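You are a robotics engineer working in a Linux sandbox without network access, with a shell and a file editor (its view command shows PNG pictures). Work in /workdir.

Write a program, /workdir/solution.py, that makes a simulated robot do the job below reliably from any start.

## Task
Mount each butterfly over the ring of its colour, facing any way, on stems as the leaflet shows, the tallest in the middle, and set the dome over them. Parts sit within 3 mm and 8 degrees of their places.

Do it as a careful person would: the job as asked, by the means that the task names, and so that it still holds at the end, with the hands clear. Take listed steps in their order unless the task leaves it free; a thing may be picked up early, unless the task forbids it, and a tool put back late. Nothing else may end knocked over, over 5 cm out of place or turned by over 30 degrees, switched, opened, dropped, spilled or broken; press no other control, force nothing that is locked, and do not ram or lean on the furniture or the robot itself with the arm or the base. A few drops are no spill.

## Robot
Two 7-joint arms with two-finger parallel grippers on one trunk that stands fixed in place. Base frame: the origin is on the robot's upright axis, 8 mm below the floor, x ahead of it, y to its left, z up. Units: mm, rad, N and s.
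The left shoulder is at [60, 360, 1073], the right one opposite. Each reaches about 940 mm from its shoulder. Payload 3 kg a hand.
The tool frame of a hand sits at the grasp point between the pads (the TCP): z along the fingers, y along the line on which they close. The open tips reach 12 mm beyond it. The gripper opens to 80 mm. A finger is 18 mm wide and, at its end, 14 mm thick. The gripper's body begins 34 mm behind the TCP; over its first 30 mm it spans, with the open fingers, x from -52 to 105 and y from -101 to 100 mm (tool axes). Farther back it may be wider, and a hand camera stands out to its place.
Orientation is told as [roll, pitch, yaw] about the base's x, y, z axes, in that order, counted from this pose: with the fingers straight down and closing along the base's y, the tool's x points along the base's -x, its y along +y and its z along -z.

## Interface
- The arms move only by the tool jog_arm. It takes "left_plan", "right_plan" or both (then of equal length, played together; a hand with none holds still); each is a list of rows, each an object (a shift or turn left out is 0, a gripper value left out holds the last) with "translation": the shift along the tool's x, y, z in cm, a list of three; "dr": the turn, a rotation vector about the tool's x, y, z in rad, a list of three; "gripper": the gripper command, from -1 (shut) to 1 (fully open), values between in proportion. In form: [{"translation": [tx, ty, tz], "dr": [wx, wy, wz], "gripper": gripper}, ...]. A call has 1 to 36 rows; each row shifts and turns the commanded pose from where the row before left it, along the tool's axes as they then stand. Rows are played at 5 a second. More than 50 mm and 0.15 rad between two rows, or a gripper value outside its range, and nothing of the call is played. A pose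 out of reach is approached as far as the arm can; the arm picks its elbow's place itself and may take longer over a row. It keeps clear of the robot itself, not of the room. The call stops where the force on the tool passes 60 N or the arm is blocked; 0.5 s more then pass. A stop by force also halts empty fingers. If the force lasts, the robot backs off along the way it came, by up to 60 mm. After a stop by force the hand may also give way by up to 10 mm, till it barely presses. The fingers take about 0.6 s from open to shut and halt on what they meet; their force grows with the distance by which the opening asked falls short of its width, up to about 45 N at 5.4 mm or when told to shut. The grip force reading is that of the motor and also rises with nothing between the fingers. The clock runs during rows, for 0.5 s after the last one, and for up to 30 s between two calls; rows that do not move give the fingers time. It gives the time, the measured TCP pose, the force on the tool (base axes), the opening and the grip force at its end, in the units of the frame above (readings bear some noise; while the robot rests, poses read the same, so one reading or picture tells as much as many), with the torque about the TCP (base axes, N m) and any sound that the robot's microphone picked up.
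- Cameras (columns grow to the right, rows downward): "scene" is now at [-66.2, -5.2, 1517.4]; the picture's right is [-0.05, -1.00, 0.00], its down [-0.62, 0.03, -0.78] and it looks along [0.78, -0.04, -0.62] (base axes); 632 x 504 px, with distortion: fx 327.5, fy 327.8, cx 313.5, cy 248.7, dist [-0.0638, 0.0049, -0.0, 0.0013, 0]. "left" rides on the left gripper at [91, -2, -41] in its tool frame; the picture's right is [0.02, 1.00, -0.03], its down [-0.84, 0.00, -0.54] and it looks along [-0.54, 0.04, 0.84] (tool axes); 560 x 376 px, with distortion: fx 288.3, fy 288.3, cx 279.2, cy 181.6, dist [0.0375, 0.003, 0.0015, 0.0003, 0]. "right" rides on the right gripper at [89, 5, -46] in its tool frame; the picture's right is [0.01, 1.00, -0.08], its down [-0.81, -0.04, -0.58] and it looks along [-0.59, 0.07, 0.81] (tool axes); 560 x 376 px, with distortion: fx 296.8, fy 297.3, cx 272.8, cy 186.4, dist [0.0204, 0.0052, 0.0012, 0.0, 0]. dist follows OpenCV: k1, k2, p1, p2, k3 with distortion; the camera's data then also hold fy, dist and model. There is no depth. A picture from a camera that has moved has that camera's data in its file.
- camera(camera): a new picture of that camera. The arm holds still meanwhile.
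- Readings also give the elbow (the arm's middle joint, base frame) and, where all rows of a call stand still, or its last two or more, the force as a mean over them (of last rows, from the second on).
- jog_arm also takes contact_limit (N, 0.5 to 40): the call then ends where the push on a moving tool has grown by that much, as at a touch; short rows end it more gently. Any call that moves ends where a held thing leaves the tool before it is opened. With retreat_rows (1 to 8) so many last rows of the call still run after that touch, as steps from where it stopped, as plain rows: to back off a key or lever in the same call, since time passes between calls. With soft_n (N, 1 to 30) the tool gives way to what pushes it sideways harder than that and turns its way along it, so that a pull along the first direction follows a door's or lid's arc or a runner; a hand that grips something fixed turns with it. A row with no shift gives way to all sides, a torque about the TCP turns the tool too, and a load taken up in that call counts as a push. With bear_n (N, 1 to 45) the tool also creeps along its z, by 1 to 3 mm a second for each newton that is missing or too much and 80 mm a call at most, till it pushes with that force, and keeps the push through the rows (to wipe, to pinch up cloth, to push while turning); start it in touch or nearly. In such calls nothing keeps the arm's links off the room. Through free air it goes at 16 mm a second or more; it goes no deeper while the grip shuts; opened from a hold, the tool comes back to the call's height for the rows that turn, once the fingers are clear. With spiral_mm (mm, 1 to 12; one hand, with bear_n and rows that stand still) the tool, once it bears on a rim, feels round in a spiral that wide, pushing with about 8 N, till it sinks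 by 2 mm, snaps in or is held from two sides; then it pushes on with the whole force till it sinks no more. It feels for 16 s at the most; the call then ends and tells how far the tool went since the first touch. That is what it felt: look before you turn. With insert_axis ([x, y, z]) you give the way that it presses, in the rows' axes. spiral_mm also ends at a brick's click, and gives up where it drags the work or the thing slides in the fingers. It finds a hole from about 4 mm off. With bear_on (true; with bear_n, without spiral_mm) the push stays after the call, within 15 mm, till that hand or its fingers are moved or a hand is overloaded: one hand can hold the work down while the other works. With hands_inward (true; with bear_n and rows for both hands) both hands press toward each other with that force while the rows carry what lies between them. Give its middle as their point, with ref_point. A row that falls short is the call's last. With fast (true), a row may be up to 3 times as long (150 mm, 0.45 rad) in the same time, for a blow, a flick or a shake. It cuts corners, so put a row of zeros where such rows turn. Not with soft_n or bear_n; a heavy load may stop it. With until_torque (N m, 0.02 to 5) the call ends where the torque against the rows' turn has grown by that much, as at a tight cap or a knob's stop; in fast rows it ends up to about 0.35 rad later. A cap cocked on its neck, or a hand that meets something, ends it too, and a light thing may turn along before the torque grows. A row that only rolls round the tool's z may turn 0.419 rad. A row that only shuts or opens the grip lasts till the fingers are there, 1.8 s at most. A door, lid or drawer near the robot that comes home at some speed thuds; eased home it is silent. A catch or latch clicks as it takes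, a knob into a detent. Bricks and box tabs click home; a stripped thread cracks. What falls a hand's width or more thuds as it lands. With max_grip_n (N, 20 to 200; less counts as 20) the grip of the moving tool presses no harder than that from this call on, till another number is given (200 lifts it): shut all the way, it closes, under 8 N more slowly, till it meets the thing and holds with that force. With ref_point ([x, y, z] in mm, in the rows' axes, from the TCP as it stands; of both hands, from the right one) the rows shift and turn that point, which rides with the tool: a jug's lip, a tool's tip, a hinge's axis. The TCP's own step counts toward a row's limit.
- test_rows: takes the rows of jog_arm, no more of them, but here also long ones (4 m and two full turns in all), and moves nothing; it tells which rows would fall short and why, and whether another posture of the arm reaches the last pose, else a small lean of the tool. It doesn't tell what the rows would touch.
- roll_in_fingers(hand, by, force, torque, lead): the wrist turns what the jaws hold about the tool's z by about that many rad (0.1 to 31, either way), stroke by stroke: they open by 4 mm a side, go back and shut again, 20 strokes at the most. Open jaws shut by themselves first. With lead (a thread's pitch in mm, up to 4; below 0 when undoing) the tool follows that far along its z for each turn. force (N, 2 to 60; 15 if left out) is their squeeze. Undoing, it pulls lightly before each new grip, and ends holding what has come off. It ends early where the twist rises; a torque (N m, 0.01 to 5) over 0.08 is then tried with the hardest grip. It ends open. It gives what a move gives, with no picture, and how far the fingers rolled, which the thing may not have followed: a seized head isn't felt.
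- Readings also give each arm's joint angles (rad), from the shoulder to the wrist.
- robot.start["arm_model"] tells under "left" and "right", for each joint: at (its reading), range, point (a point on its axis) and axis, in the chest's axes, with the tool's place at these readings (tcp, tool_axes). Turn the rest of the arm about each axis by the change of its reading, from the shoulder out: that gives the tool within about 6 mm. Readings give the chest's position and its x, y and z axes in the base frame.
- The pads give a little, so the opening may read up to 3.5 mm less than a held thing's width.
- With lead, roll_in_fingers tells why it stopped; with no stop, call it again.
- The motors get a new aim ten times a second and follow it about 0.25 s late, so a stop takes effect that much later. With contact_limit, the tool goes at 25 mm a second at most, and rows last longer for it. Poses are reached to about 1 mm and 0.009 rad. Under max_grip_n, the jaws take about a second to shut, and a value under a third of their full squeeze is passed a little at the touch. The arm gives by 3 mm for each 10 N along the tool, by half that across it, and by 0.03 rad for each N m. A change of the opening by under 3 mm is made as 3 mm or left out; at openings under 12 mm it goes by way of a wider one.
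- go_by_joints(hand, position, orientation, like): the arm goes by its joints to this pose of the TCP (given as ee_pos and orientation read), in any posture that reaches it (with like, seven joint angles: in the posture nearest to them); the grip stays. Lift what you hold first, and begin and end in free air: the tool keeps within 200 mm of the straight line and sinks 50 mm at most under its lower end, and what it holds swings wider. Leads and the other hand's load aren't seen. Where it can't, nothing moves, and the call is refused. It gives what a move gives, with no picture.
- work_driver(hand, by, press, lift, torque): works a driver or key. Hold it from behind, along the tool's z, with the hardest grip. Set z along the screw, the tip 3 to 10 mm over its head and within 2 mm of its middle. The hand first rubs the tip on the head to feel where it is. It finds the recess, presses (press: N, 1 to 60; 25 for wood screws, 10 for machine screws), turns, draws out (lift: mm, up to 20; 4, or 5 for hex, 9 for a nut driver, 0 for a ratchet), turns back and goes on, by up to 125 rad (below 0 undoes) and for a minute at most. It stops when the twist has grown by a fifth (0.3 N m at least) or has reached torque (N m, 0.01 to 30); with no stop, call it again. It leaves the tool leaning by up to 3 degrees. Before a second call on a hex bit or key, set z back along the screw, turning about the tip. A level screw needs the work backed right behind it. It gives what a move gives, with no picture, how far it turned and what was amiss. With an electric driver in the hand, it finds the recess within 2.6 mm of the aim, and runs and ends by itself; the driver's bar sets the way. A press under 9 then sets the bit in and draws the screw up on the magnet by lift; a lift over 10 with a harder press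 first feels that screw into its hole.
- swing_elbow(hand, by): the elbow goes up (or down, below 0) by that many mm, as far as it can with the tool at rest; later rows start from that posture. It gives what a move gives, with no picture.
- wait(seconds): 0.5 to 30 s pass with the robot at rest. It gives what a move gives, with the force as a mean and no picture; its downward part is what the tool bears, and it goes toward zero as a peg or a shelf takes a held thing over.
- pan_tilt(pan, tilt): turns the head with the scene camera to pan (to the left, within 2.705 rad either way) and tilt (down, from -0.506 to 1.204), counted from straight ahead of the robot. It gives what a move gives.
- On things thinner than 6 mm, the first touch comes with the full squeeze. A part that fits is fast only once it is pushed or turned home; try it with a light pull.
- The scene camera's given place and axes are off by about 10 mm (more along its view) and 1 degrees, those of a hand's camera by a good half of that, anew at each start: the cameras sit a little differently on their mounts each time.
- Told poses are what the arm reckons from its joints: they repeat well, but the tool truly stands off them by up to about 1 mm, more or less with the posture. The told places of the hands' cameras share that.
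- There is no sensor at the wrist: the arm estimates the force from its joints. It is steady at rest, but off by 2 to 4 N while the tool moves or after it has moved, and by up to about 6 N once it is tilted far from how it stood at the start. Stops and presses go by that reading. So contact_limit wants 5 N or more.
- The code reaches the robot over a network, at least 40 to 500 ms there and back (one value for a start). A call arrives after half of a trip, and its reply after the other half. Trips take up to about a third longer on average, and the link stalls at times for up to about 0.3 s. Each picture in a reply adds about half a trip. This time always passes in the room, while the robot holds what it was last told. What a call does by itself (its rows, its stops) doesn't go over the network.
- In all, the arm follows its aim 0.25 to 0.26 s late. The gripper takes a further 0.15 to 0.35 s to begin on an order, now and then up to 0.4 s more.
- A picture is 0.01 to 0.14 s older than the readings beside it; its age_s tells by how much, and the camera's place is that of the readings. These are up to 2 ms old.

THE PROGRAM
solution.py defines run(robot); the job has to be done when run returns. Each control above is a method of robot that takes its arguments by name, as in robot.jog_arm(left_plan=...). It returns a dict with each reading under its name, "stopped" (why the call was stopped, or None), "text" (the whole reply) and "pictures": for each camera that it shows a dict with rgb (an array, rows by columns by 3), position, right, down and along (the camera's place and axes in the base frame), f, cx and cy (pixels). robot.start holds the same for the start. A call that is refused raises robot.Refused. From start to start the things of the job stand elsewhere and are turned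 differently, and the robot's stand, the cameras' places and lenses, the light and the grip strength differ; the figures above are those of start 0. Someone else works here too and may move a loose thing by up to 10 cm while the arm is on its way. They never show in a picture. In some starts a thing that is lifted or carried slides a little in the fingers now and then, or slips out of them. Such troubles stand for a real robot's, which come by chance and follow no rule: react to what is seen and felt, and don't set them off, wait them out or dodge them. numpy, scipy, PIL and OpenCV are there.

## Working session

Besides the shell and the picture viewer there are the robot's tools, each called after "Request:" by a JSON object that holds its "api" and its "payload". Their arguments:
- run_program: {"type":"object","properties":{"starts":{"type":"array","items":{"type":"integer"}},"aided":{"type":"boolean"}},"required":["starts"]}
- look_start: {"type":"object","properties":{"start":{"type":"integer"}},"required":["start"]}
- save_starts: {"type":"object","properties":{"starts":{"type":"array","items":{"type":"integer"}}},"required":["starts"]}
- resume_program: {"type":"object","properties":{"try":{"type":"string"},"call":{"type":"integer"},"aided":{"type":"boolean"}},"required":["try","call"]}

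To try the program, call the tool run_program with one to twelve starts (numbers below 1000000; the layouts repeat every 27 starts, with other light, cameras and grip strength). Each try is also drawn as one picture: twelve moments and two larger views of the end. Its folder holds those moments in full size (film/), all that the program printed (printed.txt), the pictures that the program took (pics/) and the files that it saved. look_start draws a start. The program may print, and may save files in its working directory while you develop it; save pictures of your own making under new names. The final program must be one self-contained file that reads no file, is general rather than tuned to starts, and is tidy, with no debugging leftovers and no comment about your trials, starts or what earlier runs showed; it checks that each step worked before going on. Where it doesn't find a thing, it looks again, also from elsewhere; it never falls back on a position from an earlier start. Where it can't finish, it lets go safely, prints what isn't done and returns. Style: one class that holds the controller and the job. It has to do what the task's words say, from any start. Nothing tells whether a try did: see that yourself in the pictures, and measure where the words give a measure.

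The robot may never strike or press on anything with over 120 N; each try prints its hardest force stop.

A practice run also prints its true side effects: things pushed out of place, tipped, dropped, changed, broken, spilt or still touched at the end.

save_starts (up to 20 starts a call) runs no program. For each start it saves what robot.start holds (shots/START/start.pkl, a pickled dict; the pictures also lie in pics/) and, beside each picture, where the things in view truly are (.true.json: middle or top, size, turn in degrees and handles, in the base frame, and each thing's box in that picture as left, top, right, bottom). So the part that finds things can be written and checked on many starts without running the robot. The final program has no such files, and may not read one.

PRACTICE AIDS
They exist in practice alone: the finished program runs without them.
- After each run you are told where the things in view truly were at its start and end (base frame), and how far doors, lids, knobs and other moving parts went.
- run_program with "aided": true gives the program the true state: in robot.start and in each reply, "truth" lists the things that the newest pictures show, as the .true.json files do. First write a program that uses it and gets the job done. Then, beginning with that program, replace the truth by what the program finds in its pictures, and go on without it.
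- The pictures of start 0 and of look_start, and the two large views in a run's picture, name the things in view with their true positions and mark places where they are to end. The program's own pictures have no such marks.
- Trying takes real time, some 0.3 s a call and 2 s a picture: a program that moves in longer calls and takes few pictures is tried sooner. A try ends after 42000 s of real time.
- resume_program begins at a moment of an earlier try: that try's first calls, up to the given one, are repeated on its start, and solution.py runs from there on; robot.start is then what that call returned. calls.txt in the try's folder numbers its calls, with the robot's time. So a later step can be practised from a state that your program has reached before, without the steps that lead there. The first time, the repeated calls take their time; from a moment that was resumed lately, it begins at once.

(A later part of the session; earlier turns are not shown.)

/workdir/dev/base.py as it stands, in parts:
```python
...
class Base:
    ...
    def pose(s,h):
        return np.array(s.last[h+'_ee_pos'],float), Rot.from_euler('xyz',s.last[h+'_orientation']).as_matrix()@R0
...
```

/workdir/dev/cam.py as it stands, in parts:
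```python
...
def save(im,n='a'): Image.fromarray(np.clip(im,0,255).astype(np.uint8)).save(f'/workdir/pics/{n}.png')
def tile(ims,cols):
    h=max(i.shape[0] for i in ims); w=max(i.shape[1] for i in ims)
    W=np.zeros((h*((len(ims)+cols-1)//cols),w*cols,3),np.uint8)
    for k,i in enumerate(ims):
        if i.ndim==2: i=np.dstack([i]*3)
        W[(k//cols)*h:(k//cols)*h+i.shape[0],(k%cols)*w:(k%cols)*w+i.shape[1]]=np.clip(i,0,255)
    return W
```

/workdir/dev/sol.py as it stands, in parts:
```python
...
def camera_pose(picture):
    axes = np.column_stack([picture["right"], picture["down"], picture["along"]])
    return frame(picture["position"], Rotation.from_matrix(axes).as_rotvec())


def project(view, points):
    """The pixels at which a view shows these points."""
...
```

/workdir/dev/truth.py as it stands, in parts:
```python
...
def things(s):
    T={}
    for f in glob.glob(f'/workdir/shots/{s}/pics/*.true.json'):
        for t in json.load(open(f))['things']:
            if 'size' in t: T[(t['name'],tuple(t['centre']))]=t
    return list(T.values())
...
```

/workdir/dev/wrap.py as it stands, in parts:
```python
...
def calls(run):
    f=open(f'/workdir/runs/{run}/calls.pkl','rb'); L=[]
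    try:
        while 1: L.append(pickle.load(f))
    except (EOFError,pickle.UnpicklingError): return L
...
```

Request:
{"api": "run_program", "payload": {"starts": [131,113,114,117,118,119,120,121,124,125,127,128], "aided": true}}

```text
start 131: the program ran to its end; ended at 960 s after 259 calls; force stops 0; side effects: none; picture: runs/017_start131/film.png
truly, at the start (base frame, mm): tall brass stem middle [815.0, -278.0, 866.0], turned 55.0 degrees; enamel butterfly middle [764.0, -152.0, 843.0], turned -87.0 degrees; medium brass stem middle [782.0, -353.0, 853.0], turned 92.0 degrees; enamel butterfly middle [739.0, -302.0, 843.0], turned -114.0 degrees; short brass stem middle [717.0, 157.0, 842.0], turned 64.0 degrees; enamel butterfly middle [662.0, -327.0, 843.0], turned -96.0 degrees; medium brass stem middle [829.0, -198.0, 855.0], turned -120.0 degrees; enamel butterfly middle [752.0, -227.0, 843.0], turned -90.0 degrees; short brass stem middle [941.0, -237.0, 819.0], turned -88.0 degrees; enamel butterfly middle [701.0, -103.0, 843.0], turned -109.0 degrees; medium brass stem middle [798.0, -247.0, 853.0], turned 53.0 degrees; enamel butterfly middle [675.0, -252.0, 843.0], turned -94.0 degrees; short brass stem middle [643.0, -128.0, 831.0], turned -35.0 degrees; enamel butterfly middle [688.0, -178.0, 843.0], turned -105.0 degrees; display dome middle [911.0, 311.0, 890.0], turned -23.0 degrees; rose face cloth middle [684.0, -629.0, 816.0], its own corners [[771.0, -781.0, 816.0], [836.0, -551.0, 816.0], [604.0, -483.0, 816.0], [539.0, -713.0, 816.0]], 100% lying open
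truly, at the end (base frame, mm): tall brass stem middle [791.0, 28.0, 874.0], turned 74.0 degrees; enamel butterfly middle [764.0, -152.0, 843.0], turned -87.0 degrees; medium brass stem middle [783.0, -20.0, 863.0], turned 121.0 degrees; enamel butterfly middle [739.0, -302.0, 843.0], turned -114.0 degrees; short brass stem middle [829.0, -4.0, 852.0], turned 44.0 degrees; enamel butterfly middle [662.0, -327.0, 843.0], turned -96.0 degrees; medium brass stem middle [837.0, 43.0, 863.0], turned -40.0 degrees; enamel butterfly middle [752.0, -227.0, 843.0], turned -90.0 degrees; short brass stem middle [941.0, -237.0, 819.0], turned -88.0 degrees; enamel butterfly middle [701.0, -103.0, 843.0], turned -109.0 degrees; medium brass stem middle [755.0, 58.0, 863.0], turned 113.0 degrees; enamel butterfly middle [675.0, -252.0, 843.0], turned -94.0 degrees; short brass stem middle [800.0, 74.0, 852.0], turned -85.0 degrees; enamel butterfly middle [688.0, -178.0, 843.0], turned -105.0 degrees; display dome middle [911.0, 311.0, 890.0], turned -23.0 degrees
truly, parts that move: curling wand switch turns from 0 (shut) to 50 (open) degrees: -0 at the start, -0 to -0 on the way, -0 at the end; roller drawer slides from 0 (shut) to 240 (open) mm: 0 at the start, 0 to 0 on the way, 0 at the end; wide middle drawer slides from 0 (shut) to 240 (open) mm: 0 at the start, 0 to 0 on the way, 0 at the end
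Trouble: the short stem of the orange ring can't be reached
Trouble: the short stem of the orange ring can't be reached
Trouble: the short stem of the orange ring can't be reached
Trouble: the short stem of the orange ring can't be reached
Trouble: the short stem of the orange ring can't be reached
Trouble: the short stem of the orange ring can't be reached
Trouble: the short stem of the orange ring can't be reached
Trouble: the short stem of the orange ring can't be reached
Trouble: the short stem of the orange ring can't be reached
Trouble: the short stem of the orange ring can't be reached
Trouble: the short stem of the orange ring can't be reached
Trouble: the short stem of the orange ring can't be reached
Trouble: the short stem of the orange ring can't be reached
Not done: short stem of the orange ring, yellow butterfly, white butterfly, orange butterfly, green butterfly, red butterfly, purple butterfly, blue butterfly, dome
real 1324 calls 259

start 113: the program ran to its end; ended at 654 s after 293 calls; force stops 0; side effects: none; picture: runs/017_start113/film.png
truly, at the start (base frame, mm): tall brass stem middle [823.0, -185.0, 871.0], turned -75.0 degrees; enamel butterfly middle [742.0, -213.0, 847.0], turned -92.0 degrees; medium brass stem middle [771.0, -347.0, 857.0], turned -82.0 degrees; enamel butterfly middle [662.0, -236.0, 847.0], turned -95.0 degrees; short brass stem middle [852.0, -191.0, 846.0], turned 113.0 degrees; enamel butterfly middle [646.0, -313.0, 847.0], turned -98.0 degrees; medium brass stem middle [815.0, -226.0, 859.0], turned -41.0 degrees; enamel butterfly middle [758.0, -136.0, 847.0], turned -89.0 degrees; short brass stem middle [758.0, -402.0, 834.0], turned -50.0 degrees; enamel butterfly middle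 [678.0, -159.0, 847.0], turned -108.0 degrees; medium brass stem middle [806.0, -268.0, 859.0], turned 123.0 degrees; enamel butterfly middle [726.0, -290.0, 847.0], turned -117.0 degrees; short brass stem middle [845.0, -274.0, 834.0], turned -123.0 degrees; enamel butterfly middle [693.0, -82.0, 847.0], turned -110.0 degrees; display dome middle [881.0, 344.0, 899.0], turned 24.0 degrees; butterfly plinth middle [791.0, 50.0, 839.0], turned -102.0 degrees
truly, at the end (base frame, mm): tall brass stem middle [790.0, 50.0, 878.0], turned -54.0 degrees; enamel butterfly middle [791.0, 50.0, 923.0], turned -120.0 degrees; medium brass stem middle [780.0, 1.0, 867.0], turned -52.0 degrees; enamel butterfly middle [780.0, 1.0, 900.0], turned -140.0 degrees; short brass stem middle [743.0, 33.0, 855.0], turned 122.0 degrees; enamel butterfly middle [827.0, 17.0, 877.0], turned 170.0 degrees; enamel butterfly middle [837.0, 66.0, 900.0], turned 20.0 degrees; short brass stem middle [800.0, 98.0, 855.0], turned -90.0 degrees; enamel butterfly middle [800.0, 98.0, 877.0], turned -91.0 degrees; medium brass stem middle [837.0, 65.0, 867.0], turned 53.0 degrees; enamel butterfly middle [752.0, 83.0, 900.0], turned 180.0 degrees; short brass stem middle [827.0, 17.0, 855.0], turned -93.0 degrees; enamel butterfly middle [743.0, 33.0, 877.0], turned 20.0 degrees; display dome middle [789.0, 50.0, 913.0], turned 4.0 degrees
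truly, parts that move: curling wand switch turns from 0 (shut) to 50 (open) degrees: -0 at the start, -0 to -0 on the way, -0 at the end; roller drawer slides from 0 (shut) to 240 (open) mm: 0 at the start, 0 to 0 on the way, 0 at the end
The display is complete.
real 815 calls 293

start 114: the program ran to its end; ended at 472 s after 259 calls; force stops 0; side effects: none; picture: runs/017_start114/film.png
truly, at the start (base frame, mm): tall brass stem middle [730.0, -87.0, 864.0], turned -40.0 degrees; enamel butterfly middle [683.0, -133.0, 842.0], turned -84.0 degrees; medium brass stem middle [735.0, 12.0, 853.0], turned 63.0 degrees; enamel butterfly middle [679.0, -209.0, 842.0], turned -108.0 degrees; short brass stem middle [727.0, -263.0, 841.0], turned 66.0 degrees; enamel butterfly middle [605.0, -243.0, 842.0], turned -85.0 degrees; medium brass stem middle [737.0, -125.0, 853.0], turned 7.0 degrees; enamel butterfly middle [610.0, -167.0, 842.0], turned -87.0 degrees; short brass stem middle [798.0, -204.0, 830.0], turned -22.0 degrees; enamel butterfly middle [688.0, -58.0, 842.0], turned -82.0 degrees; medium brass stem middle [730.0, -157.0, 853.0], turned 22.0 degrees; enamel butterfly middle [619.0, -15.0, 842.0], turned -103.0 degrees; short brass stem middle [773.0, -337.0, 830.0], turned -167.0 degrees; enamel butterfly middle [614.0, -91.0, 842.0], turned -99.0 degrees; display dome middle [741.0, 396.0, 893.0], turned -166.0 degrees; butterfly plinth middle [694.0, 124.0, 834.0], turned -94.0 degrees
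truly, at the end (base frame, mm): tall brass stem middle [694.0, 124.0, 873.0], turned -20.0 degrees; enamel butterfly middle [694.0, 124.0, 916.0], turned -110.0 degrees; medium brass stem middle [738.0, 145.0, 862.0], turned 73.0 degrees; enamel butterfly middle [692.0, 76.0, 894.0], turned -110.0 degrees; enamel butterfly middle [735.0, 98.0, 872.0], turned -100.0 degrees; medium brass stem middle [654.0, 151.0, 862.0], turned -21.0 degrees; enamel butterfly middle [738.0, 145.0, 894.0], turned -20.0 degrees; enamel butterfly middle [697.0, 172.0, 872.0], turned -90.0 degrees; medium brass stem middle [692.0, 76.0, 862.0], turned 13.0 degrees; enamel butterfly middle [654.0, 151.0, 894.0], turned -150.0 degrees; enamel butterfly middle [652.0, 103.0, 872.0], turned -150.0 degrees; display dome middle [694.0, 124.0, 906.0], turned 173.0 degrees
truly, parts that move: curling wand switch turns from 0 (shut) to 50 (open) degrees: -0 at the start, -0 to -0 on the way, -0 at the end; roller drawer slides from 0 (shut) to 240 (open) mm: 0 at the start, 0 to 0 on the way, 0 at the end
The display is complete.
real 617 calls 259

start 117: the program ran to its end; ended at 555 s after 289 calls; force stops 0; side effects: none; picture: runs/017_start117/film.png
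truly, at the start (base frame, mm): tall brass stem middle [752.0, -147.0, 882.0], turned -32.0 degrees; enamel butterfly middle [612.0, -192.0, 859.0], turned -92.0 degrees; medium brass stem middle [728.0, -321.0, 870.0], turned 46.0 degrees; enamel butterfly middle [693.0, -163.0, 859.0], turned -89.0 degrees; short brass stem middle [580.0, -84.0, 846.0], turned -85.0 degrees; enamel butterfly middle [681.0, -244.0, 859.0], turned -113.0 degrees; medium brass stem middle [769.0, -174.0, 872.0], turned 45.0 degrees; enamel butterfly middle [600.0, -272.0, 859.0], turned -92.0 degrees; short brass stem middle [800.0, -264.0, 846.0], turned -79.0 degrees; enamel butterfly middle [705.0, -83.0, 859.0], turned -87.0 degrees; medium brass stem middle [752.0, -11.0, 870.0], turned 37.0 degrees; enamel butterfly middle [624.0, -111.0, 859.0], turned -105.0 degrees; short brass stem middle [737.0, -212.0, 858.0], turned 8.0 degrees; enamel butterfly middle [636.0, -31.0, 859.0], turned -112.0 degrees; display dome middle [769.0, 396.0, 913.0], turned -145.0 degrees; butterfly plinth middle [730.0, 110.0, 850.0], turned -99.0 degrees
truly, at the end (base frame, mm): tall brass stem middle [729.0, 110.0, 891.0], turned -13.0 degrees; enamel butterfly middle [730.0, 110.0, 938.0], turned -20.0 degrees; medium brass stem middle [722.0, 59.0, 880.0], turned 76.0 degrees; enamel butterfly middle [722.0, 59.0, 914.0], turned -120.0 degrees; enamel butterfly middle [770.0, 78.0, 890.0], turned -110.0 degrees; medium brass stem middle [689.0, 142.0, 880.0], turned -5.0 degrees; enamel butterfly middle [778.0, 128.0, 914.0], turned -30.0 degrees; short brass stem middle [738.0, 161.0, 868.0], turned -99.0 degrees; enamel butterfly middle [738.0, 160.0, 890.0], turned -100.0 degrees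; medium brass stem middle [778.0, 129.0, 880.0], turned 47.0 degrees; enamel butterfly middle [689.0, 142.0, 914.0], turned -150.0 degrees; enamel butterfly middle [683.0, 91.0, 890.0], turned -160.0 degrees; display dome middle [729.0, 110.0, 927.0], turned -165.0 degrees
truly, parts that move: curling wand switch turns from 0 (shut) to 50 (open) degrees: -0 at the start, -0 to -0 on the way, -0 at the end; roller drawer slides from 0 (shut) to 240 (open) mm: 42.4 at the start, 42.4 to 42.4 on the way, 42.4 at the end; hair dryer switch turns from 0 (shut) to 50 (open) degrees: -0 at the start, -0 to -0 on the way, -0 at the end; wide middle drawer slides from 0 (shut) to 240 (open) mm: 0 at the start, 0 to 0 on the way, 0 at the end
The display is complete.
real 715 calls 289

start 118: the program ran to its end; ended at 457 s after 260 calls; force stops 0; side effects: none; picture: runs/017_start118/film.png
truly, at the start (base frame, mm): tall brass stem middle [771.0, 295.0, 877.0], turned -101.0 degrees; enamel butterfly middle [777.0, 70.0, 854.0], turned -90.0 degrees; medium brass stem middle [862.0, 41.0, 867.0], turned 60.0 degrees; enamel butterfly middle [674.0, 171.0, 854.0], turned -81.0 degrees; short brass stem middle [627.0, 156.0, 842.0], turned -119.0 degrees; enamel butterfly middle [712.0, 13.0, 854.0], turned -92.0 degrees; medium brass stem middle [832.0, 168.0, 867.0], turned -40.0 degrees; enamel butterfly middle [758.0, 149.0, 854.0], turned -66.0 degrees; short brass stem middle [798.0, 217.0, 854.0], turned -74.0 degrees; enamel butterfly middle [693.0, 92.0, 854.0], turned -70.0 degrees; medium brass stem middle [842.0, 126.0, 867.0], turned -46.0 degrees; enamel butterfly middle [655.0, 250.0, 854.0], turned -85.0 degrees; short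 brass stem middle [802.0, 177.0, 854.0], turned -67.0 degrees; enamel butterfly middle [739.0, 228.0, 854.0], turned -58.0 degrees; display dome middle [672.0, 742.0, 905.0], turned -76.0 degrees; butterfly plinth middle [689.0, 415.0, 846.0], turned -76.0 degrees
truly, at the end (base frame, mm): tall brass stem middle [690.0, 416.0, 887.0], turned -81.0 degrees; enamel butterfly middle [690.0, 416.0, 933.0], turned 30.0 degrees; medium brass stem middle [640.0, 430.0, 875.0], turned 28.0 degrees; enamel butterfly middle [702.0, 365.0, 910.0], turned -20.0 degrees; enamel butterfly middle [739.0, 401.0, 886.0], turned -20.0 degrees; medium brass stem middle [727.0, 451.0, 875.0], turned -10.0 degrees; enamel butterfly middle [727.0, 451.0, 910.0], turned 30.0 degrees; short brass stem middle [678.0, 465.0, 863.0], turned -104.0 degrees; enamel butterfly middle [678.0, 466.0, 886.0], turned 40.0 degrees; medium brass stem middle [702.0, 365.0, 875.0], turned -30.0 degrees; enamel butterfly middle [640.0, 430.0, 910.0], turned -40.0 degrees; enamel butterfly middle [653.0, 380.0, 886.0], turned 41.0 degrees; display dome middle [690.0, 416.0, 922.0], turned -92.0 degrees
truly, parts that move: curling wand switch turns from 0 (shut) to 50 (open) degrees: -0 at the start, -0 to -0 on the way, -0 at the end; roller drawer slides from 0 (shut) to 240 (open) mm: 0 at the start, 0 to 0 on the way, 0 at the end
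Trouble: the medium part left the fingers
The display is complete.
real 608 calls 260

start 119: the program ran to its end; ended at 456 s after 260 calls; force stops 0; side effects: none; picture: runs/017_start119/film.png
truly, at the start (base frame, mm): tall brass stem middle [718.0, 12.0, 878.0], turned -10.0 degrees; enamel butterfly middle [699.0, -138.0, 855.0], turned -86.0 degrees; medium brass stem middle [762.0, -276.0, 868.0], turned -96.0 degrees; enamel butterfly middle [635.0, -9.0, 855.0], turned -100.0 degrees; short brass stem middle [779.0, -102.0, 857.0], turned 133.0 degrees; enamel butterfly middle [707.0, -57.0, 855.0], turned -83.0 degrees; medium brass stem middle [775.0, -145.0, 868.0], turned -163.0 degrees; enamel butterfly middle [618.0, -171.0, 855.0], turned -95.0 degrees; short brass stem middle [594.0, -8.0, 855.0], turned -164.0 degrees; enamel butterfly middle [690.0, -219.0, 855.0], turned -111.0 degrees; medium brass stem middle [770.0, -189.0, 868.0], turned -96.0 degrees; enamel butterfly middle [610.0, -252.0, 855.0], turned -93.0 degrees; short brass stem middle [752.0, -96.0, 855.0], turned 29.0 degrees; enamel butterfly middle [627.0, -90.0, 855.0], turned -101.0 degrees; display dome middle [819.0, 421.0, 908.0], turned -173.0 degrees; butterfly plinth middle [722.0, 137.0, 847.0], turned -96.0 degrees
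truly, at the end (base frame, mm): tall brass stem middle [722.0, 137.0, 888.0], turned 0.0 degrees; enamel butterfly middle [722.0, 137.0, 935.0], turned -40.0 degrees; medium brass stem middle [717.0, 86.0, 876.0], turned -66.0 degrees; enamel butterfly middle [716.0, 87.0, 911.0], turned -29.0 degrees; short brass stem middle [675.0, 116.0, 864.0], turned 144.0 degrees; enamel butterfly middle [765.0, 107.0, 887.0], turned -40.0 degrees; medium brass stem middle [681.0, 168.0, 876.0], turned -144.0 degrees; enamel butterfly middle [770.0, 158.0, 911.0], turned 10.0 degrees; enamel butterfly middle [729.0, 190.0, 887.0], turned -130.0 degrees; medium brass stem middle [769.0, 159.0, 876.0], turned -106.0 degrees; enamel butterfly middle [681.0, 168.0, 911.0], turned -31.0 degrees; short brass stem middle [728.0, 189.0, 864.0], turned -21.0 degrees; enamel butterfly middle [675.0, 116.0, 887.0], turned 20.0 degrees; display dome middle [722.0, 138.0, 924.0], turned 157.0 degrees
truly, parts that move: curling wand switch turns from 0 (shut) to 50 (open) degrees: -0 at the start, -0 to -0 on the way, -0 at the end; roller drawer slides from 0 (shut) to 240 (open) mm: 43.2 at the start, 43.2 to 43.2 on the way, 43.2 at the end; hair dryer switch turns from 0 (shut) to 50 (open) degrees: -0 at the start, -0 to -0 on the way, -0 at the end
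The display is complete.
real 595 calls 260

start 120: the program ran to its end; ended at 459 s after 247 calls; force stops 0; side effects: none; picture: runs/017_start120/film.png
truly, at the start (base frame, mm): tall brass stem middle [842.0, 79.0, 880.0], turned -72.0 degrees; enamel butterfly middle [702.0, 50.0, 857.0], turned -71.0 degrees; medium brass stem middle [795.0, 188.0, 867.0], turned 2.0 degrees; enamel butterfly middle [762.0, 105.0, 857.0], turned -92.0 degrees; short brass stem middle [627.0, 113.0, 845.0], turned -86.0 degrees; enamel butterfly middle [723.0, 252.0, 857.0], turned -62.0 degrees; medium brass stem middle [741.0, 298.0, 867.0], turned 168.0 degrees; enamel butterfly middle [743.0, 178.0, 857.0], turned -65.0 degrees; short brass stem middle [866.0, 192.0, 845.0], turned 49.0 degrees; enamel butterfly middle [664.0, 197.0, 857.0], turned -81.0 degrees; medium brass stem middle [822.0, 158.0, 869.0], turned -75.0 degrees; enamel butterfly middle [645.0, 271.0, 857.0], turned -84.0 degrees; short brass stem middle [779.0, 242.0, 856.0], turned -134.0 degrees; enamel butterfly middle [683.0, 123.0, 857.0], turned -73.0 degrees; display dome middle [609.0, 701.0, 907.0], turned 155.0 degrees; butterfly plinth middle [673.0, 426.0, 849.0], turned -75.0 degrees
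truly, at the end (base frame, mm): tall brass stem middle [674.0, 427.0, 887.0], turned -11.0 degrees; enamel butterfly middle [675.0, 427.0, 931.0], turned 30.0 degrees; medium brass stem middle [709.0, 460.0, 876.0], turned 21.0 degrees; enamel butterfly middle [685.0, 380.0, 908.0], turned -20.0 degrees; enamel butterfly middle [721.0, 413.0, 886.0], turned -21.0 degrees; medium brass stem middle [685.0, 380.0, 876.0], turned 147.0 degrees; enamel butterfly middle [709.0, 460.0, 908.0], turned 40.0 degrees; enamel butterfly middle [662.0, 474.0, 886.0], turned 100.0 degrees; medium brass stem middle [628.0, 439.0, 876.0], turned -55.0 degrees; enamel butterfly middle [629.0, 439.0, 908.0], turned -11.0 degrees; short brass stem middle [662.0, 474.0, 865.0], turned -174.0 degrees; enamel butterfly middle [640.0, 393.0, 886.0], turned 41.0 degrees; display dome middle [673.0, 426.0, 920.0], turned 135.0 degrees
truly, parts that move: curling wand switch turns from 0 (shut) to 50 (open) degrees: -0 at the start, -0 to -0 on the way, -0 at the end; roller drawer slides from 0 (shut) to 240 (open) mm: 0 at the start, 0 to 0 on the way, 0 at the end
The display is complete.
real 601 calls 247

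start 121: the program ran to its end; ended at 480 s after 256 calls; force stops 0; side effects: none; picture: runs/017_start121/film.png
truly, at the start (base frame, mm): tall brass stem middle [789.0, -137.0, 871.0], turned -32.0 degrees; enamel butterfly middle [632.0, -215.0, 846.0], turned -86.0 degrees; medium brass stem middle [781.0, -311.0, 859.0], turned -93.0 degrees; enamel butterfly middle [629.0, -296.0, 846.0], turned -89.0 degrees; short brass stem middle [812.0, -88.0, 845.0], turned 95.0 degrees; enamel butterfly middle [711.0, -178.0, 846.0], turned -83.0 degrees; medium brass stem middle [785.0, -224.0, 859.0], turned -135.0 degrees; enamel butterfly middle [707.0, -259.0, 846.0], turned -107.0 degrees; short brass stem middle [582.0, -196.0, 833.0], turned -179.0 degrees; enamel butterfly middle [640.0, -52.0, 846.0], turned -101.0 degrees; medium brass stem middle [787.0, -180.0, 859.0], turned -44.0 degrees; enamel butterfly middle [636.0, -133.0, 846.0], turned -99.0 degrees; short brass stem middle [758.0, -103.0, 845.0], turned 114.0 degrees; enamel butterfly middle [715.0, -97.0, 846.0], turned -80.0 degrees; display dome middle [705.0, 348.0, 900.0], turned 47.0 degrees; roller drawer middle [677.0, -257.0, 692.0], slid to 38.4 (shut 0.0, open 240.0)
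truly, at the end (base frame, mm): tall brass stem middle [719.0, 99.0, 879.0], turned -22.0 degrees; enamel butterfly middle [719.0, 99.0, 925.0], turned -170.0 degrees; medium brass stem middle [717.0, 47.0, 867.0], turned -63.0 degrees; enamel butterfly middle [717.0, 47.0, 902.0], turned -150.0 degrees; enamel butterfly middle [762.0, 71.0, 878.0], turned -100.0 degrees; medium brass stem middle [765.0, 122.0, 867.0], turned -145.0 degrees; enamel butterfly middle [766.0, 121.0, 902.0], turned -130.0 degrees; enamel butterfly middle [722.0, 151.0, 878.0], turned 80.0 degrees; medium brass stem middle [676.0, 127.0, 867.0], turned -54.0 degrees; enamel butterfly middle [676.0, 126.0, 902.0], turned -180.0 degrees; short brass stem middle [722.0, 151.0, 855.0], turned 4.0 degrees; enamel butterfly middle [674.0, 76.0, 878.0], turned 20.0 degrees; display dome middle [718.0, 99.0, 914.0], turned 26.0 degrees
truly, parts that move: roller drawer slides from 0 (shut) to 240 (open) mm: 38.4 at the start, 38.4 to 38.4 on the way, 38.4 at the end; curling wand switch turns from 0 (shut) to 50 (open) degrees: -0 at the start, -0 to -0 on the way, -0 at the end; hair dryer switch turns from 0 (shut) to 50 (open) degrees: -0 at the start, -0 to -0 on the way, -0 at the end; wide middle drawer slides from 0 (shut) to 240 (open) mm: 37.6 at the start, 37.6 to 37.6 on the way, 37.6 at the end
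The display is complete.
real 614 calls 256

start 124: the program ran to its end; ended at 441 s after 251 calls; force stops 0; side effects: none; picture: runs/017_start124/film.png
truly, at the start (base frame, mm): tall brass stem middle [811.0, -253.0, 869.0], turned -61.0 degrees; enamel butterfly middle [737.0, -243.0, 845.0], turned -88.0 degrees; medium brass stem middle [765.0, -374.0, 856.0], turned 112.0 degrees; enamel butterfly middle [680.0, -114.0, 845.0], turned -106.0 degrees; short brass stem middle [779.0, -129.0, 844.0], turned -172.0 degrees; enamel butterfly middle [657.0, -272.0, 845.0], turned -91.0 degrees; medium brass stem middle [794.0, -227.0, 856.0], turned 146.0 degrees; enamel butterfly middle [646.0, -351.0, 845.0], turned -94.0 degrees; short brass stem middle [732.0, -368.0, 844.0], turned 67.0 degrees; enamel butterfly middle [749.0, -164.0, 845.0], turned -86.0 degrees; medium brass stem middle [805.0, -295.0, 858.0], turned 116.0 degrees; enamel butterfly middle [725.0, -322.0, 845.0], turned -113.0 degrees; short brass stem middle [643.0, -35.0, 833.0], turned -151.0 degrees; enamel butterfly middle [669.0, -193.0, 845.0], turned -114.0 degrees; display dome middle [824.0, 248.0, 898.0], turned -33.0 degrees; butterfly plinth middle [771.0, 25.0, 837.0], turned -98.0 degrees
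truly, at the end (base frame, mm): tall brass stem middle [771.0, 25.0, 877.0], turned -41.0 degrees; enamel butterfly middle [772.0, 25.0, 923.0], turned -130.0 degrees; medium brass stem middle [764.0, -25.0, 866.0], turned 143.0 degrees; enamel butterfly middle [765.0, -25.0, 899.0], turned -110.0 degrees; short brass stem middle [725.0, 6.0, 854.0], turned -172.0 degrees; enamel butterfly middle [812.0, -6.0, 876.0], turned 169.0 degrees; enamel butterfly middle [819.0, 44.0, 899.0], turned 0.0 degrees; short brass stem middle [812.0, -7.0, 854.0], turned -23.0 degrees; enamel butterfly middle [779.0, 75.0, 876.0], turned -130.0 degrees; medium brass stem middle [819.0, 43.0, 866.0], turned 116.0 degrees; enamel butterfly middle [732.0, 56.0, 899.0], turned -160.0 degrees; enamel butterfly middle [725.0, 7.0, 876.0], turned -160.0 degrees; display dome middle [771.0, 26.0, 912.0], turned -52.0 degrees
truly, parts that move: curling wand switch turns from 0 (shut) to 50 (open) degrees: -0 at the start, -0 to -0 on the way, -0 at the end; wide middle drawer slides from 0 (shut) to 240 (open) mm: 0 at the start, 0 to 0 on the way, 0 at the end; roller drawer slides from 0 (shut) to 240 (open) mm: 33.9 at the start, 33.9 to 33.9 on the way, 33.9 at the end; hair dryer switch turns from 0 (shut) to 50 (open) degrees: -0 at the start, -0 to -0 on the way, -0 at the end
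The display is complete.
real 594 calls 251

start 125: the program ran to its end; ended at 1228 s after 506 calls; force stops 0; side effects: none; picture: runs/017_start125/film.png
truly, at the start (base frame, mm): tall brass stem middle [721.0, -380.0, 873.0], turned -15.0 degrees; enamel butterfly middle [639.0, -399.0, 848.0], turned -118.0 degrees; medium brass stem middle [731.0, -339.0, 861.0], turned -9.0 degrees; enamel butterfly middle [615.0, -188.0, 848.0], turned -112.0 degrees; short brass stem middle [602.0, -22.0, 836.0], turned 65.0 degrees; enamel butterfly middle [576.0, -342.0, 848.0], turned -97.0 degrees; medium brass stem middle [666.0, -201.0, 859.0], turned 83.0 degrees; enamel butterfly middle [595.0, -265.0, 848.0], turned -109.0 degrees; short brass stem middle [741.0, -297.0, 849.0], turned -94.0 degrees; enamel butterfly middle [678.0, -244.0, 848.0], turned -92.0 degrees; medium brass stem middle [633.0, -471.0, 859.0], turned 6.0 degrees; enamel butterfly middle [659.0, -321.0, 848.0], turned -95.0 degrees; short brass stem middle [676.0, -451.0, 847.0], turned -38.0 degrees; enamel butterfly middle [557.0, -420.0, 848.0], turned -100.0 degrees; display dome middle [843.0, 234.0, 899.0], turned 26.0 degrees; rose face cloth middle [565.0, -707.0, 820.0], its own corners [[640.0, -865.0, 820.0], [722.0, -641.0, 820.0], [495.0, -556.0, 820.0], [413.0, -781.0, 820.0]], 100% lying open
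truly, at the end (base frame, mm): tall brass stem middle [719.0, -58.0, 880.0], turned 9.0 degrees; enamel butterfly middle [661.0, -258.0, 840.0], turned 128.0 degrees; medium brass stem middle [707.0, -107.0, 869.0], turned -39.0 degrees; enamel butterfly middle [707.0, -108.0, 902.0], turned -120.0 degrees; short brass stem middle [731.0, -9.0, 857.0], turned 115.0 degrees; enamel butterfly middle [756.0, -94.0, 879.0], turned 140.0 degrees; medium brass stem middle [683.0, -24.0, 869.0], turned 163.0 degrees; enamel butterfly middle [767.0, -45.0, 902.0], turned -160.0 degrees; short brass stem middle [671.0, -73.0, 857.0], turned -64.0 degrees; enamel butterfly middle [731.0, -9.0, 879.0], turned -100.0 degrees; medium brass stem middle [767.0, -45.0, 869.0], turned 34.0 degrees; enamel butterfly middle [683.0, -23.0, 902.0], turned -171.0 degrees; short brass stem middle [755.0, -93.0, 857.0], turned -79.0 degrees; enamel butterfly middle [671.0, -73.0, 879.0], turned -161.0 degrees; display dome middle [844.0, 234.0, 899.0], turned 26.0 degrees
truly, parts that move: curling wand switch turns from 0 (shut) to 50 (open) degrees: -0 at the start, -0 to -0 on the way, -0 at the end; roller drawer slides from 0 (shut) to 240 (open) mm: 0 at the start, 0 to 0 on the way, 0 at the end; wide middle drawer slides from 0 (shut) to 240 (open) mm: 0 at the start, 0 to 0 on the way, 0 at the end; hair dryer switch turns from 0 (shut) to 50 (open) degrees: -0 at the start, -0 to -0 on the way, -0 at the end
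Trouble: the tall part left the fingers
Trouble: the right arm was stopped: stopped in row 8 (right hand): the held thing left the tool; the commanded pose is now the measured one
Trouble: the butterfly part left the fingers
Trouble: the blue butterfly can't be reached
Trouble: the blue butterfly can't be reached
Trouble: the blue butterfly can't be reached
Trouble: the blue butterfly can't be reached
Trouble: the blue butterfly can't be reached
Trouble: the blue butterfly can't be reached
Trouble: the blue butterfly can't be reached
Trouble: the blue butterfly can't be reached
Trouble: the blue butterfly can't be reached
Trouble: the blue butterfly isn't found
Not done: blue butterfly, dome
real 1398 calls 506

start 127: the program ran to its end; ended at 461 s after 263 calls; force stops 0; side effects: none; picture: runs/017_start127/film.png
truly, at the start (base frame, mm): tall brass stem middle [717.0, -206.0, 870.0], turned -101.0 degrees; enamel butterfly middle [629.0, -269.0, 845.0], turned -115.0 degrees; medium brass stem middle [692.0, -329.0, 858.0], turned -101.0 degrees; enamel butterfly middle [660.0, -116.0, 845.0], turned -88.0 degrees; short brass stem middle [666.0, -47.0, 845.0], turned -5.0 degrees; enamel butterfly middle [580.0, -140.0, 845.0], turned -106.0 degrees; medium brass stem middle [725.0, -165.0, 858.0], turned -101.0 degrees; enamel butterfly middle [550.0, -293.0, 845.0], turned -97.0 degrees; short brass stem middle [768.0, -95.0, 845.0], turned -73.0 degrees; enamel butterfly middle [595.0, -63.0, 845.0], turned -110.0 degrees; medium brass stem middle [709.0, -247.0, 858.0], turned -101.0 degrees; enamel butterfly middle [645.0, -192.0, 845.0], turned -92.0 degrees; short brass stem middle [561.0, 21.0, 833.0], turned 138.0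 degrees; enamel butterfly middle [565.0, -217.0, 845.0], turned -94.0 degrees; display dome middle [720.0, 368.0, 898.0], turned -13.0 degrees; butterfly plinth middle [692.0, 69.0, 838.0], turned -101.0 degrees
truly, at the end (base frame, mm): tall brass stem middle [691.0, 69.0, 877.0], turned -81.0 degrees; enamel butterfly middle [691.0, 69.0, 922.0], turned -120.0 degrees; medium brass stem middle [682.0, 20.0, 866.0], turned -72.0 degrees; enamel butterfly middle [683.0, 20.0, 899.0], turned -110.0 degrees; short brass stem middle [701.0, 117.0, 854.0], turned 114.0 degrees; enamel butterfly middle [730.0, 36.0, 876.0], turned 140.0 degrees; medium brass stem middle [654.0, 102.0, 866.0], turned -111.0 degrees; enamel butterfly middle [739.0, 86.0, 899.0], turned -150.0 degrees; enamel butterfly middle [701.0, 117.0, 876.0], turned -100.0 degrees; medium brass stem middle [739.0, 85.0, 866.0], turned -101.0 degrees; enamel butterfly middle [654.0, 102.0, 899.0], turned -161.0 degrees; enamel butterfly middle [646.0, 54.0, 876.0], turned -160.0 degrees; display dome middle [691.0, 69.0, 911.0], turned -34.0 degrees; rose face cloth middle [568.0, -586.0, 818.0], its own corners [[650.0, -740.0, 818.0], [722.0, -512.0, 818.0], [491.0, -438.0, 818.0], [420.0, -666.0, 818.0]], 100% lying open
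truly, parts that move: curling wand switch turns from 0 (shut) to 50 (open) degrees: -0 at the start, -0 to -0 on the way, -0 at the end; roller drawer slides from 0 (shut) to 240 (open) mm: 0 at the start, 0 to 0 on the way, 0 at the end
Trouble: the short part isn't where it was seen
The display is complete.
real 589 calls 263

start 128: the program ran to its end; ended at 504 s after 247 calls; force stops 0; side effects: none; picture: runs/017_start128/film.png
truly, at the start (base frame, mm): tall brass stem middle [755.0, 36.0, 882.0], turned 128.0 degrees; enamel butterfly middle [606.0, 150.0, 858.0], turned -97.0 degrees; medium brass stem middle [757.0, -90.0, 870.0], turned -89.0 degrees; enamel butterfly middle [610.0, -84.0, 858.0], turned -85.0 degrees; short brass stem middle [733.0, 0.0, 857.0], turned 19.0 degrees; enamel butterfly middle [681.0, 34.0, 858.0], turned -79.0 degrees; medium brass stem middle [621.0, 429.0, 868.0], turned 88.0 degrees; enamel butterfly middle [680.0, 112.0, 858.0], turned -76.0 degrees; short brass stem middle [666.0, -142.0, 846.0], turned 10.0 degrees; enamel butterfly middle [607.0, 72.0, 858.0], turned -95.0 degrees; medium brass stem middle [754.0, 78.0, 870.0], turned -130.0 degrees; enamel butterfly middle [609.0, -6.0, 858.0], turned -83.0 degrees; short brass stem middle [633.0, -158.0, 846.0], turned -17.0 degrees; enamel butterfly middle [683.0, -44.0, 858.0], turned -103.0 degrees; display dome middle [670.0, 589.0, 910.0], turned -74.0 degrees; butterfly plinth middle [673.0, 299.0, 850.0], turned -89.0 degrees
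truly, at the end (base frame, mm): tall brass stem middle [673.0, 299.0, 889.0], turned 136.0 degrees; enamel butterfly middle [673.0, 299.0, 934.0], turned 10.0 degrees; medium brass stem middle [631.0, 324.0, 878.0], turned -107.0 degrees; enamel butterfly middle [674.0, 250.0, 911.0], turned -30.0 degrees; enamel butterfly middle [717.0, 274.0, 888.0], turned -30.0 degrees; medium brass stem middle [716.0, 324.0, 878.0], turned 58.0 degrees; enamel butterfly middle [716.0, 324.0, 911.0], turned 20.0 degrees; enamel butterfly middle [673.0, 348.0, 888.0], turned 30.0 degrees; medium brass stem middle [675.0, 250.0, 878.0], turned -89.0 degrees; enamel butterfly middle [630.0, 324.0, 911.0], turned -10.0 degrees; enamel butterfly middle [630.0, 273.0, 888.0], turned 30.0 degrees; display dome middle [672.0, 300.0, 923.0], turned -104.0 degrees
truly, parts that move: curling wand switch turns from 0 (shut) to 50 (open) degrees: -0 at the start, -0 to -0 on the way, -0 at the end; roller drawer slides from 0 (shut) to 240 (open) mm: 0 at the start, 0 to 0 on the way, 0 at the end
The display is complete.
real 652 calls 247
```

```bash
cd /workdir/dev; python slips.py '017*' | cut -c1-900; cd ../runs; grep -E "survey|TAKE|FORGET|detect|planned|!!" 017_start125/trace.txt | sed -n '5,42p' | cut -c1-200; grep -B3 -A12 '!!' 017_start127/trace.txt | cut -c1-200
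```

```text
017_start113 [191+1] enamel [0. 0. 3.] down[-0. -0. 10.] t1 w31.6; [205+1] enamel [0. 0. 3.] down[ 3.  0. 10.] t1 w31.6
017_start114 
017_start117 
017_start118 [65+1] medium [26. -9. 86.] down[4. 0. 9.] t0 w0.0; [148+1] enamel [0. 1. 3.] down[-0. -0. 10.] t0 w32.8
017_start119 
017_start120 
017_start121 
017_start124 
017_start125 [79+1] tall b [  0. -26.  91.] down[-0. -0. 10.] t0 w0.0; [192+1] enamel [-0. -0.  6.] down[-0. -0. 10.] t0 w32.0; MOVED[234] enamel [ 661. -258.  840.] t170 d134; [234+1] enamel [ -1.  17. 120.] down[ 0. -0. 10.] t170 w12.2; [235+2] enamel [ -82.   21. -110.] down[-0.  0. 10.] t0 w0.7
017_start127 
017_start128 [149+1] enamel [-0. -0.  3.] down[-2. -0. 10.] t0 w31.6; [219+1] enamel [ 0. -0.  4.] down[-2. -0. 10.] t0 w31.6
017_start131 
[28 58] survey [] [719.1 -58.2 851.9] 1.016 missing [] wgrpbyo
[28 58] TAKE medium  right  cost 0.3 [(0, -10), (0, 20)] [  15.7 -414.9   -9.7]
[44 110] TAKE medium  right  cost 0.1 [(0, 50), (0, 20)] [  78.6 -264.9   -7.8]
[58 132] TAKE medium  right  cost 0.2 [(5, -50), (5, 30)] [ -16.6 -148.4   -9.7]
[72 156] TAKE tall  right  cost 0.0 [(0, 0), (0, 20)] [  78.5 -307.    -7.8]
[79 167]   FORGET tall [  78.3 -306.7   -7.8]
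[79 167] !! go RuntimeError('the tall part left the fingers')
[87 182] detect 1 tall 4 () t[77, -308, -8]:194
[87 182] TAKE tall  right  cost 0.0 [(0, 0), (0, 20)] [  77.1 -307.7   -7.8]
[101 212] TAKE short  right  cost 0.8 [(20, -10), (20, -50)] [  52.4 -385.7   -9.7]
[115 236] TAKE short  right  cost 1.0 [(5, 30), (5, 80)] [-120.3    7.9  -20.9]
[129 260] TAKE short  right  cost 0.6 [(-15, -20), (-15, 10)] [  78.6 -222.9   -7.8]
[143 283] TAKE butterfly yellow right  cost 1.1 [(5, 83), (5, -40)] [ -69.1 -305.3  -13.9]
[157 308] TAKE butterfly white right  cost 1.1 [(5, 88), (5, 80)] [   4.7 -187.6  -13.9]
[171 332] TAKE butterfly orange right  cost 1.2 [(-5, 80), (-5, 20)] [ -69.1 -383.4  -13.9]
[185 355] TAKE butterfly green right  cost 0.9 [(0, 71), (0, 20)] [ -69.  -226.6  -14.1]
[199 377] TAKE butterfly red right  cost 0.9 [(0, 68), (0, 60)] [ -69.  -148.2  -14.1]
[213 398] TAKE butterfly purple right  cost 1.0 [(5, 85), (5, 10)] [   4.7 -265.7  -13.9]
[227 421] TAKE butterfly blue right  cost 1.0 [(0, 62), (0, -20)] [   4.6 -344.3  -13.9]
[234 433] !! go RuntimeError('the right arm was stopped: stopped in row 8 (right hand): the held thing left the tool; the commanded pose is now the measured one')
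[235 436]   FORGET butterfly [   4.  -344.   -13.4]
[235 436] !! go RuntimeError('the butterfly part left the fingers')
[243 449] detect 1 butterfly 4 () 
[265 493] detect 1 butterfly 10 () b[1, -208, -21]L:35
[265 493]   FORGET butterfly [   0.6 -208.4  -20.8]
[265 493] !! advance RuntimeError("the blue butterfly can't be reached")
[275 541] detect 1 butterfly 4 () b[0, -208, -22]L:17
[275 541]   FORGET butterfly [  -0.1 -207.8  -22.4]
[275 541] !! advance RuntimeError("the blue butterfly can't be reached")
[283 580] detect 1 butterfly 4 () 
[305 628] detect 1 butterfly 10 () b[1, -208, -20]L:44
[305 628]   FORGET butterfly [   0.9 -208.5  -19.8]
[305 628] !! advance RuntimeError("the blue butterfly can't be reached")
[315 675] detect 1 butterfly 4 () 
[337 720] detect 1 butterfly 10 () b[1, -208, -21]L:42
[337 720]   FORGET butterfly [   1.  -208.2  -20.7]
[337 720] !! advance RuntimeError("the blue butterfly can't be reached")
[347 769] detect 1 butterfly 4 () b[0, -208, -23]L:18
[120 224]   slide short 25 [ 2. -2.  0.]
[120 224]   fit short 0.28 [63, 65] d [ 1.3 -0.4  0. ] [ 0.  0. -0.]
[120 224]   FORGET short [ 111.4 -147.3  -21.3]
[120 224] !! close_in RuntimeError("the short part isn't where it was seen")
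[128 238]   fit plinth 0.96 [229, 226, 208] d [-0.   0.   0.5] [ 0.  0. -0.]
[128 238] detect 1 short 4 () s[107, -145, -10]:107
[128 238] TAKE short  right  cost 0.4 [(-15, 10), (-15, 20)] [ 107.3 -145.3   -9.7]
[132 251]   slide short 72 [-1.  0.  0.]
[132 251]   fit short 0.70 [62, 62] d [ 0.7 -0.2  0. ] [0. 0. 0.]
[134 255]   held w 10.5
[137 259]   TRUE-est (tool axes) [ 0.4 -1.   1.6] tilt 1
[137 259]   fit short 0.38 [16] d [ 0.2 -0.3  0.1] [-0.1 -0.  -0. ]
[137 259]   inhand [ 0.3 -0.4  1.3] [-0.1 -0.  -0. ] 10.5
[137 259]   fit plinth 0.96 [192] d [ 1.4  0.5 -0.6] [ 0.  0. -0.]
[139 263]   lower [-0.2 -0.1 -0.7] [-1.7, -0.7, -0.5]
[142 266]   fit plinth 0.96 [180] d [0.  0.  0.2] [ 0.   0.  -0.1]
```

```bash
cd /workdir/dev; cat > t36.py <<'E'
from off import *
run=sys.argv[1]; L=wrap.calls(run); P=np.array(eval(sys.argv[2]),float); a,b=int(sys.argv[3]),int(sys.argv[4]); ims=[]; half=int((sys.argv+[40])[5])
for n,c in enumerate(L):
    if a<=n<=b and c[0]=='camera':
        d=list(c[2]['pictures'].values())[0]; v=SimpleNamespace(pose=camera_pose(d),dist=d['dist'],focal=d['f'],centre=np.array([d['cx'],d['cy']])); q=project(v,P); r=norm(v.pose[:3,3]-P)
        t=[t for t in c[2].get('truth') or [] if 'centre' in t and norm(t['centre']-P)<8]
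        if 10<q[0]<550 and 10<q[1]<366:
            s=int(2*half*290/r); ims.append((r,n,cv2.resize(cv2.getRectSubPix(np.array(d['rgb']),(s,s),tuple(q.tolist())),(240,240),interpolation=cv2.INTER_CUBIC)[::-1,::-1],t))
ims.sort(key=lambda x:x[0]); ims=ims[:10]; print([(round(r),n) for r,n,_,_ in ims],[x[3] for x in ims if x[3]][:1]); save(tile([x[2] for x in ims],5))
E
python t36.py 017_start125 661,-258,840 330 420
```

```text
[(305, 357), (307, 387), (308, 391), (309, 359), (325, 389), (333, 349), (338, 393), (340, 361), (356, 381), (367, 395)] [[{'name': 'enamel butterfly', 'centre': [661.0, -258.0, 840.0], 'size': [46.0, 33.0, 24.0], 'yaw': 128.0, 'tilt': 170, 'foot_top_z': [826.0, 855.0]}]]
```

View /workdir/pics/a.png

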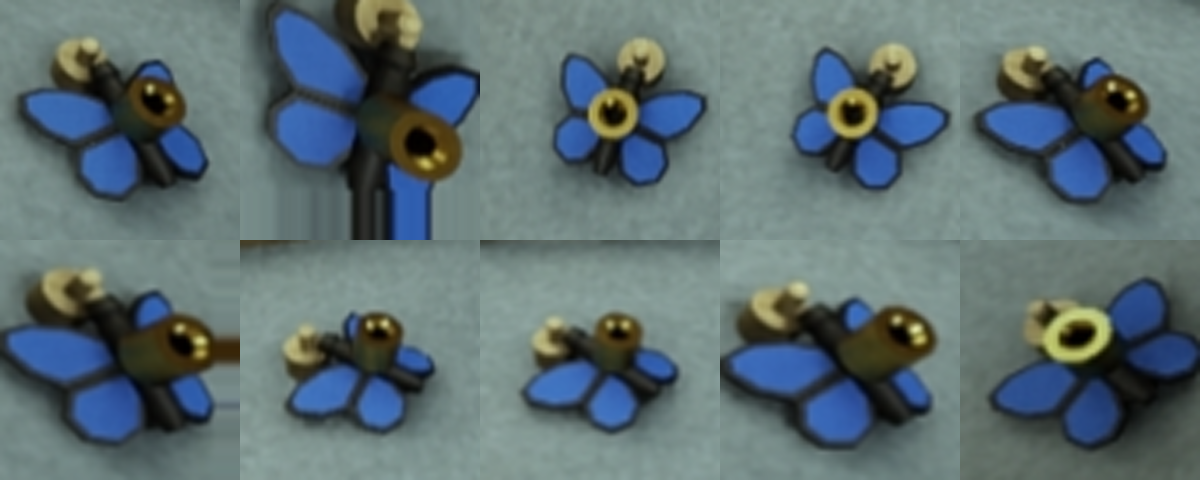

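Request:
{"api": "save_starts", "payload": {"starts": [2723,2750,2777,2804,2831,2858,2885,2912,2939,2966,2993,3020,3047,3074,2715,2742,2769,2796,2823,2850]}}

```text
shots/2723: start.pkl, pics/000_scene.true.json, pics/000_right.true.json, pics/000_left.true.json
shots/2750: start.pkl, pics/000_scene.true.json, pics/000_right.true.json, pics/000_left.true.json
shots/2777: start.pkl, pics/000_scene.true.json, pics/000_right.true.json, pics/000_left.true.json
shots/2804: start.pkl, pics/000_scene.true.json, pics/000_right.true.json, pics/000_left.true.json
shots/2831: start.pkl, pics/000_scene.true.json, pics/000_right.true.json, pics/000_left.true.json
shots/2858: start.pkl, pics/000_scene.true.json, pics/000_right.true.json, pics/000_left.true.json
shots/2885: start.pkl, pics/000_scene.true.json, pics/000_right.true.json, pics/000_left.true.json
shots/2912: start.pkl, pics/000_scene.true.json, pics/000_right.true.json, pics/000_left.true.json
shots/2939: start.pkl, pics/000_scene.true.json, pics/000_right.true.json, pics/000_left.true.json
shots/2966: start.pkl, pics/000_scene.true.json, pics/000_right.true.json, pics/000_left.true.json
shots/2993: start.pkl, pics/000_scene.true.json, pics/000_right.true.json, pics/000_left.true.json
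shots/3020: start.pkl, pics/000_scene.true.json, pics/000_right.true.json, pics/000_left.true.json
shots/3047: start.pkl, pics/000_scene.true.json, pics/000_right.true.json, pics/000_left.true.json
shots/3074: start.pkl, pics/000_scene.true.json, pics/000_right.true.json, pics/000_left.true.json
shots/2715: start.pkl, pics/000_scene.true.json, pics/000_right.true.json, pics/000_left.true.json
shots/2742: start.pkl, pics/000_scene.true.json, pics/000_right.true.json, pics/000_left.true.json
shots/2769: start.pkl, pics/000_scene.true.json, pics/000_right.true.json, pics/000_left.true.json
shots/2796: start.pkl, pics/000_scene.true.json, pics/000_right.true.json, pics/000_left.true.json
shots/2823: start.pkl, pics/000_scene.true.json, pics/000_right.true.json, pics/000_left.true.json
shots/2850: start.pkl, pics/000_scene.true.json, pics/000_right.true.json, pics/000_left.true.json
```

```bash
cd /workdir/dev && python - <<'E'
from off import *
for s in [23,50,77,2723, 2750, 2777, 2804, 2831, 2858, 2885, 2912, 2939, 2966, 2993, 3020, 3047, 3074, 15,42,69,2715, 2742, 2769, 2796, 2823, 2850]:
    T=things(s)
    print(s,s%27,[t['size'][0] for t in T if 'dome' in t['name']],[(t['centre'],t['tilt'],t['yaw']) for t in T if 'short' in t['name'] and t['centre'][0]>730 and t['centre'][1]<-200])
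E
python t36.py 017_start131 941,-237,819 10 160 90
```

```text
23 23 [163.0] [([905.0, -239.0, 819.0], 90, -96.0)]
50 23 [163.0] [([915.0, -241.0, 819.0], 90, -96.0)]
77 23 [163.0] [([943.0, -237.0, 819.0], 90, -89.0)]
2723 23 [163.0] [([935.0, -244.0, 819.0], 90, -79.0)]
2750 23 [163.0] [([973.0, -249.0, 819.0], 90, 109.0)]
2777 23 [163.0] [([922.0, -235.0, 819.0], 90, -99.0)]
2804 23 [163.0] [([920.0, -233.0, 819.0], 90, 83.0)]
2831 23 [163.0] [([937.0, -228.0, 819.0], 90, 95.0)]
2858 23 [163.0] [([960.0, -237.0, 819.0], 90, -70.0)]
2885 23 [163.0] [([950.0, -238.0, 819.0], 90, -80.0)]
2912 23 [163.0] [([925.0, -242.0, 819.0], 90, -95.0)]
2939 23 [163.0] [([959.0, -249.0, 819.0], 90, 116.0)]
2966 23 [163.0] [([945.0, -237.0, 819.0], 90, -78.0)]
2993 23 [163.0] [([907.0, -237.0, 819.0], 90, -92.0)]
3020 23 [163.0] []
3047 23 [163.0] [([937.0, -229.0, 819.0], 92, -64.0)]
3074 23 [163.0] [([930.0, -237.0, 819.0], 90, -88.0)]
15 15 [176.0] [([772.0, -274.0, 818.0], 90, 14.0)]
42 15 [176.0] [([761.0, -274.0, 818.0], 90, 7.0)]
69 15 [176.0] [([768.0, -278.0, 818.0], 90, 7.0)]
2715 15 [176.0] [([766.0, -274.0, 818.0], 90, 6.0)]
2742 15 [176.0] [([769.0, -291.0, 818.0], 90, 6.0)]
2769 15 [176.0] [([773.0, -297.0, 818.0], 90, 3.0)]
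2796 15 [176.0] [([768.0, -284.0, 818.0], 90, 7.0)]
2823 15 [176.0] [([770.0, -278.0, 818.0], 90, 10.0)]
2850 15 [176.0] [([771.0, -273.0, 818.0], 90, 18.0)]
[(229, 46), (240, 44), (257, 74), (267, 88), (267, 72), (291, 86), (302, 60), (305, 58), (356, 138), (372, 22)] [[{'name': 'short brass stem', 'centre': [941.0, -237.0, 819.0], 'size': [11.0, 11.0, 36.0], 'yaw': -88.0, 'tilt': 90, 'foot_top_z': [811.0, 826.0]}]]
```

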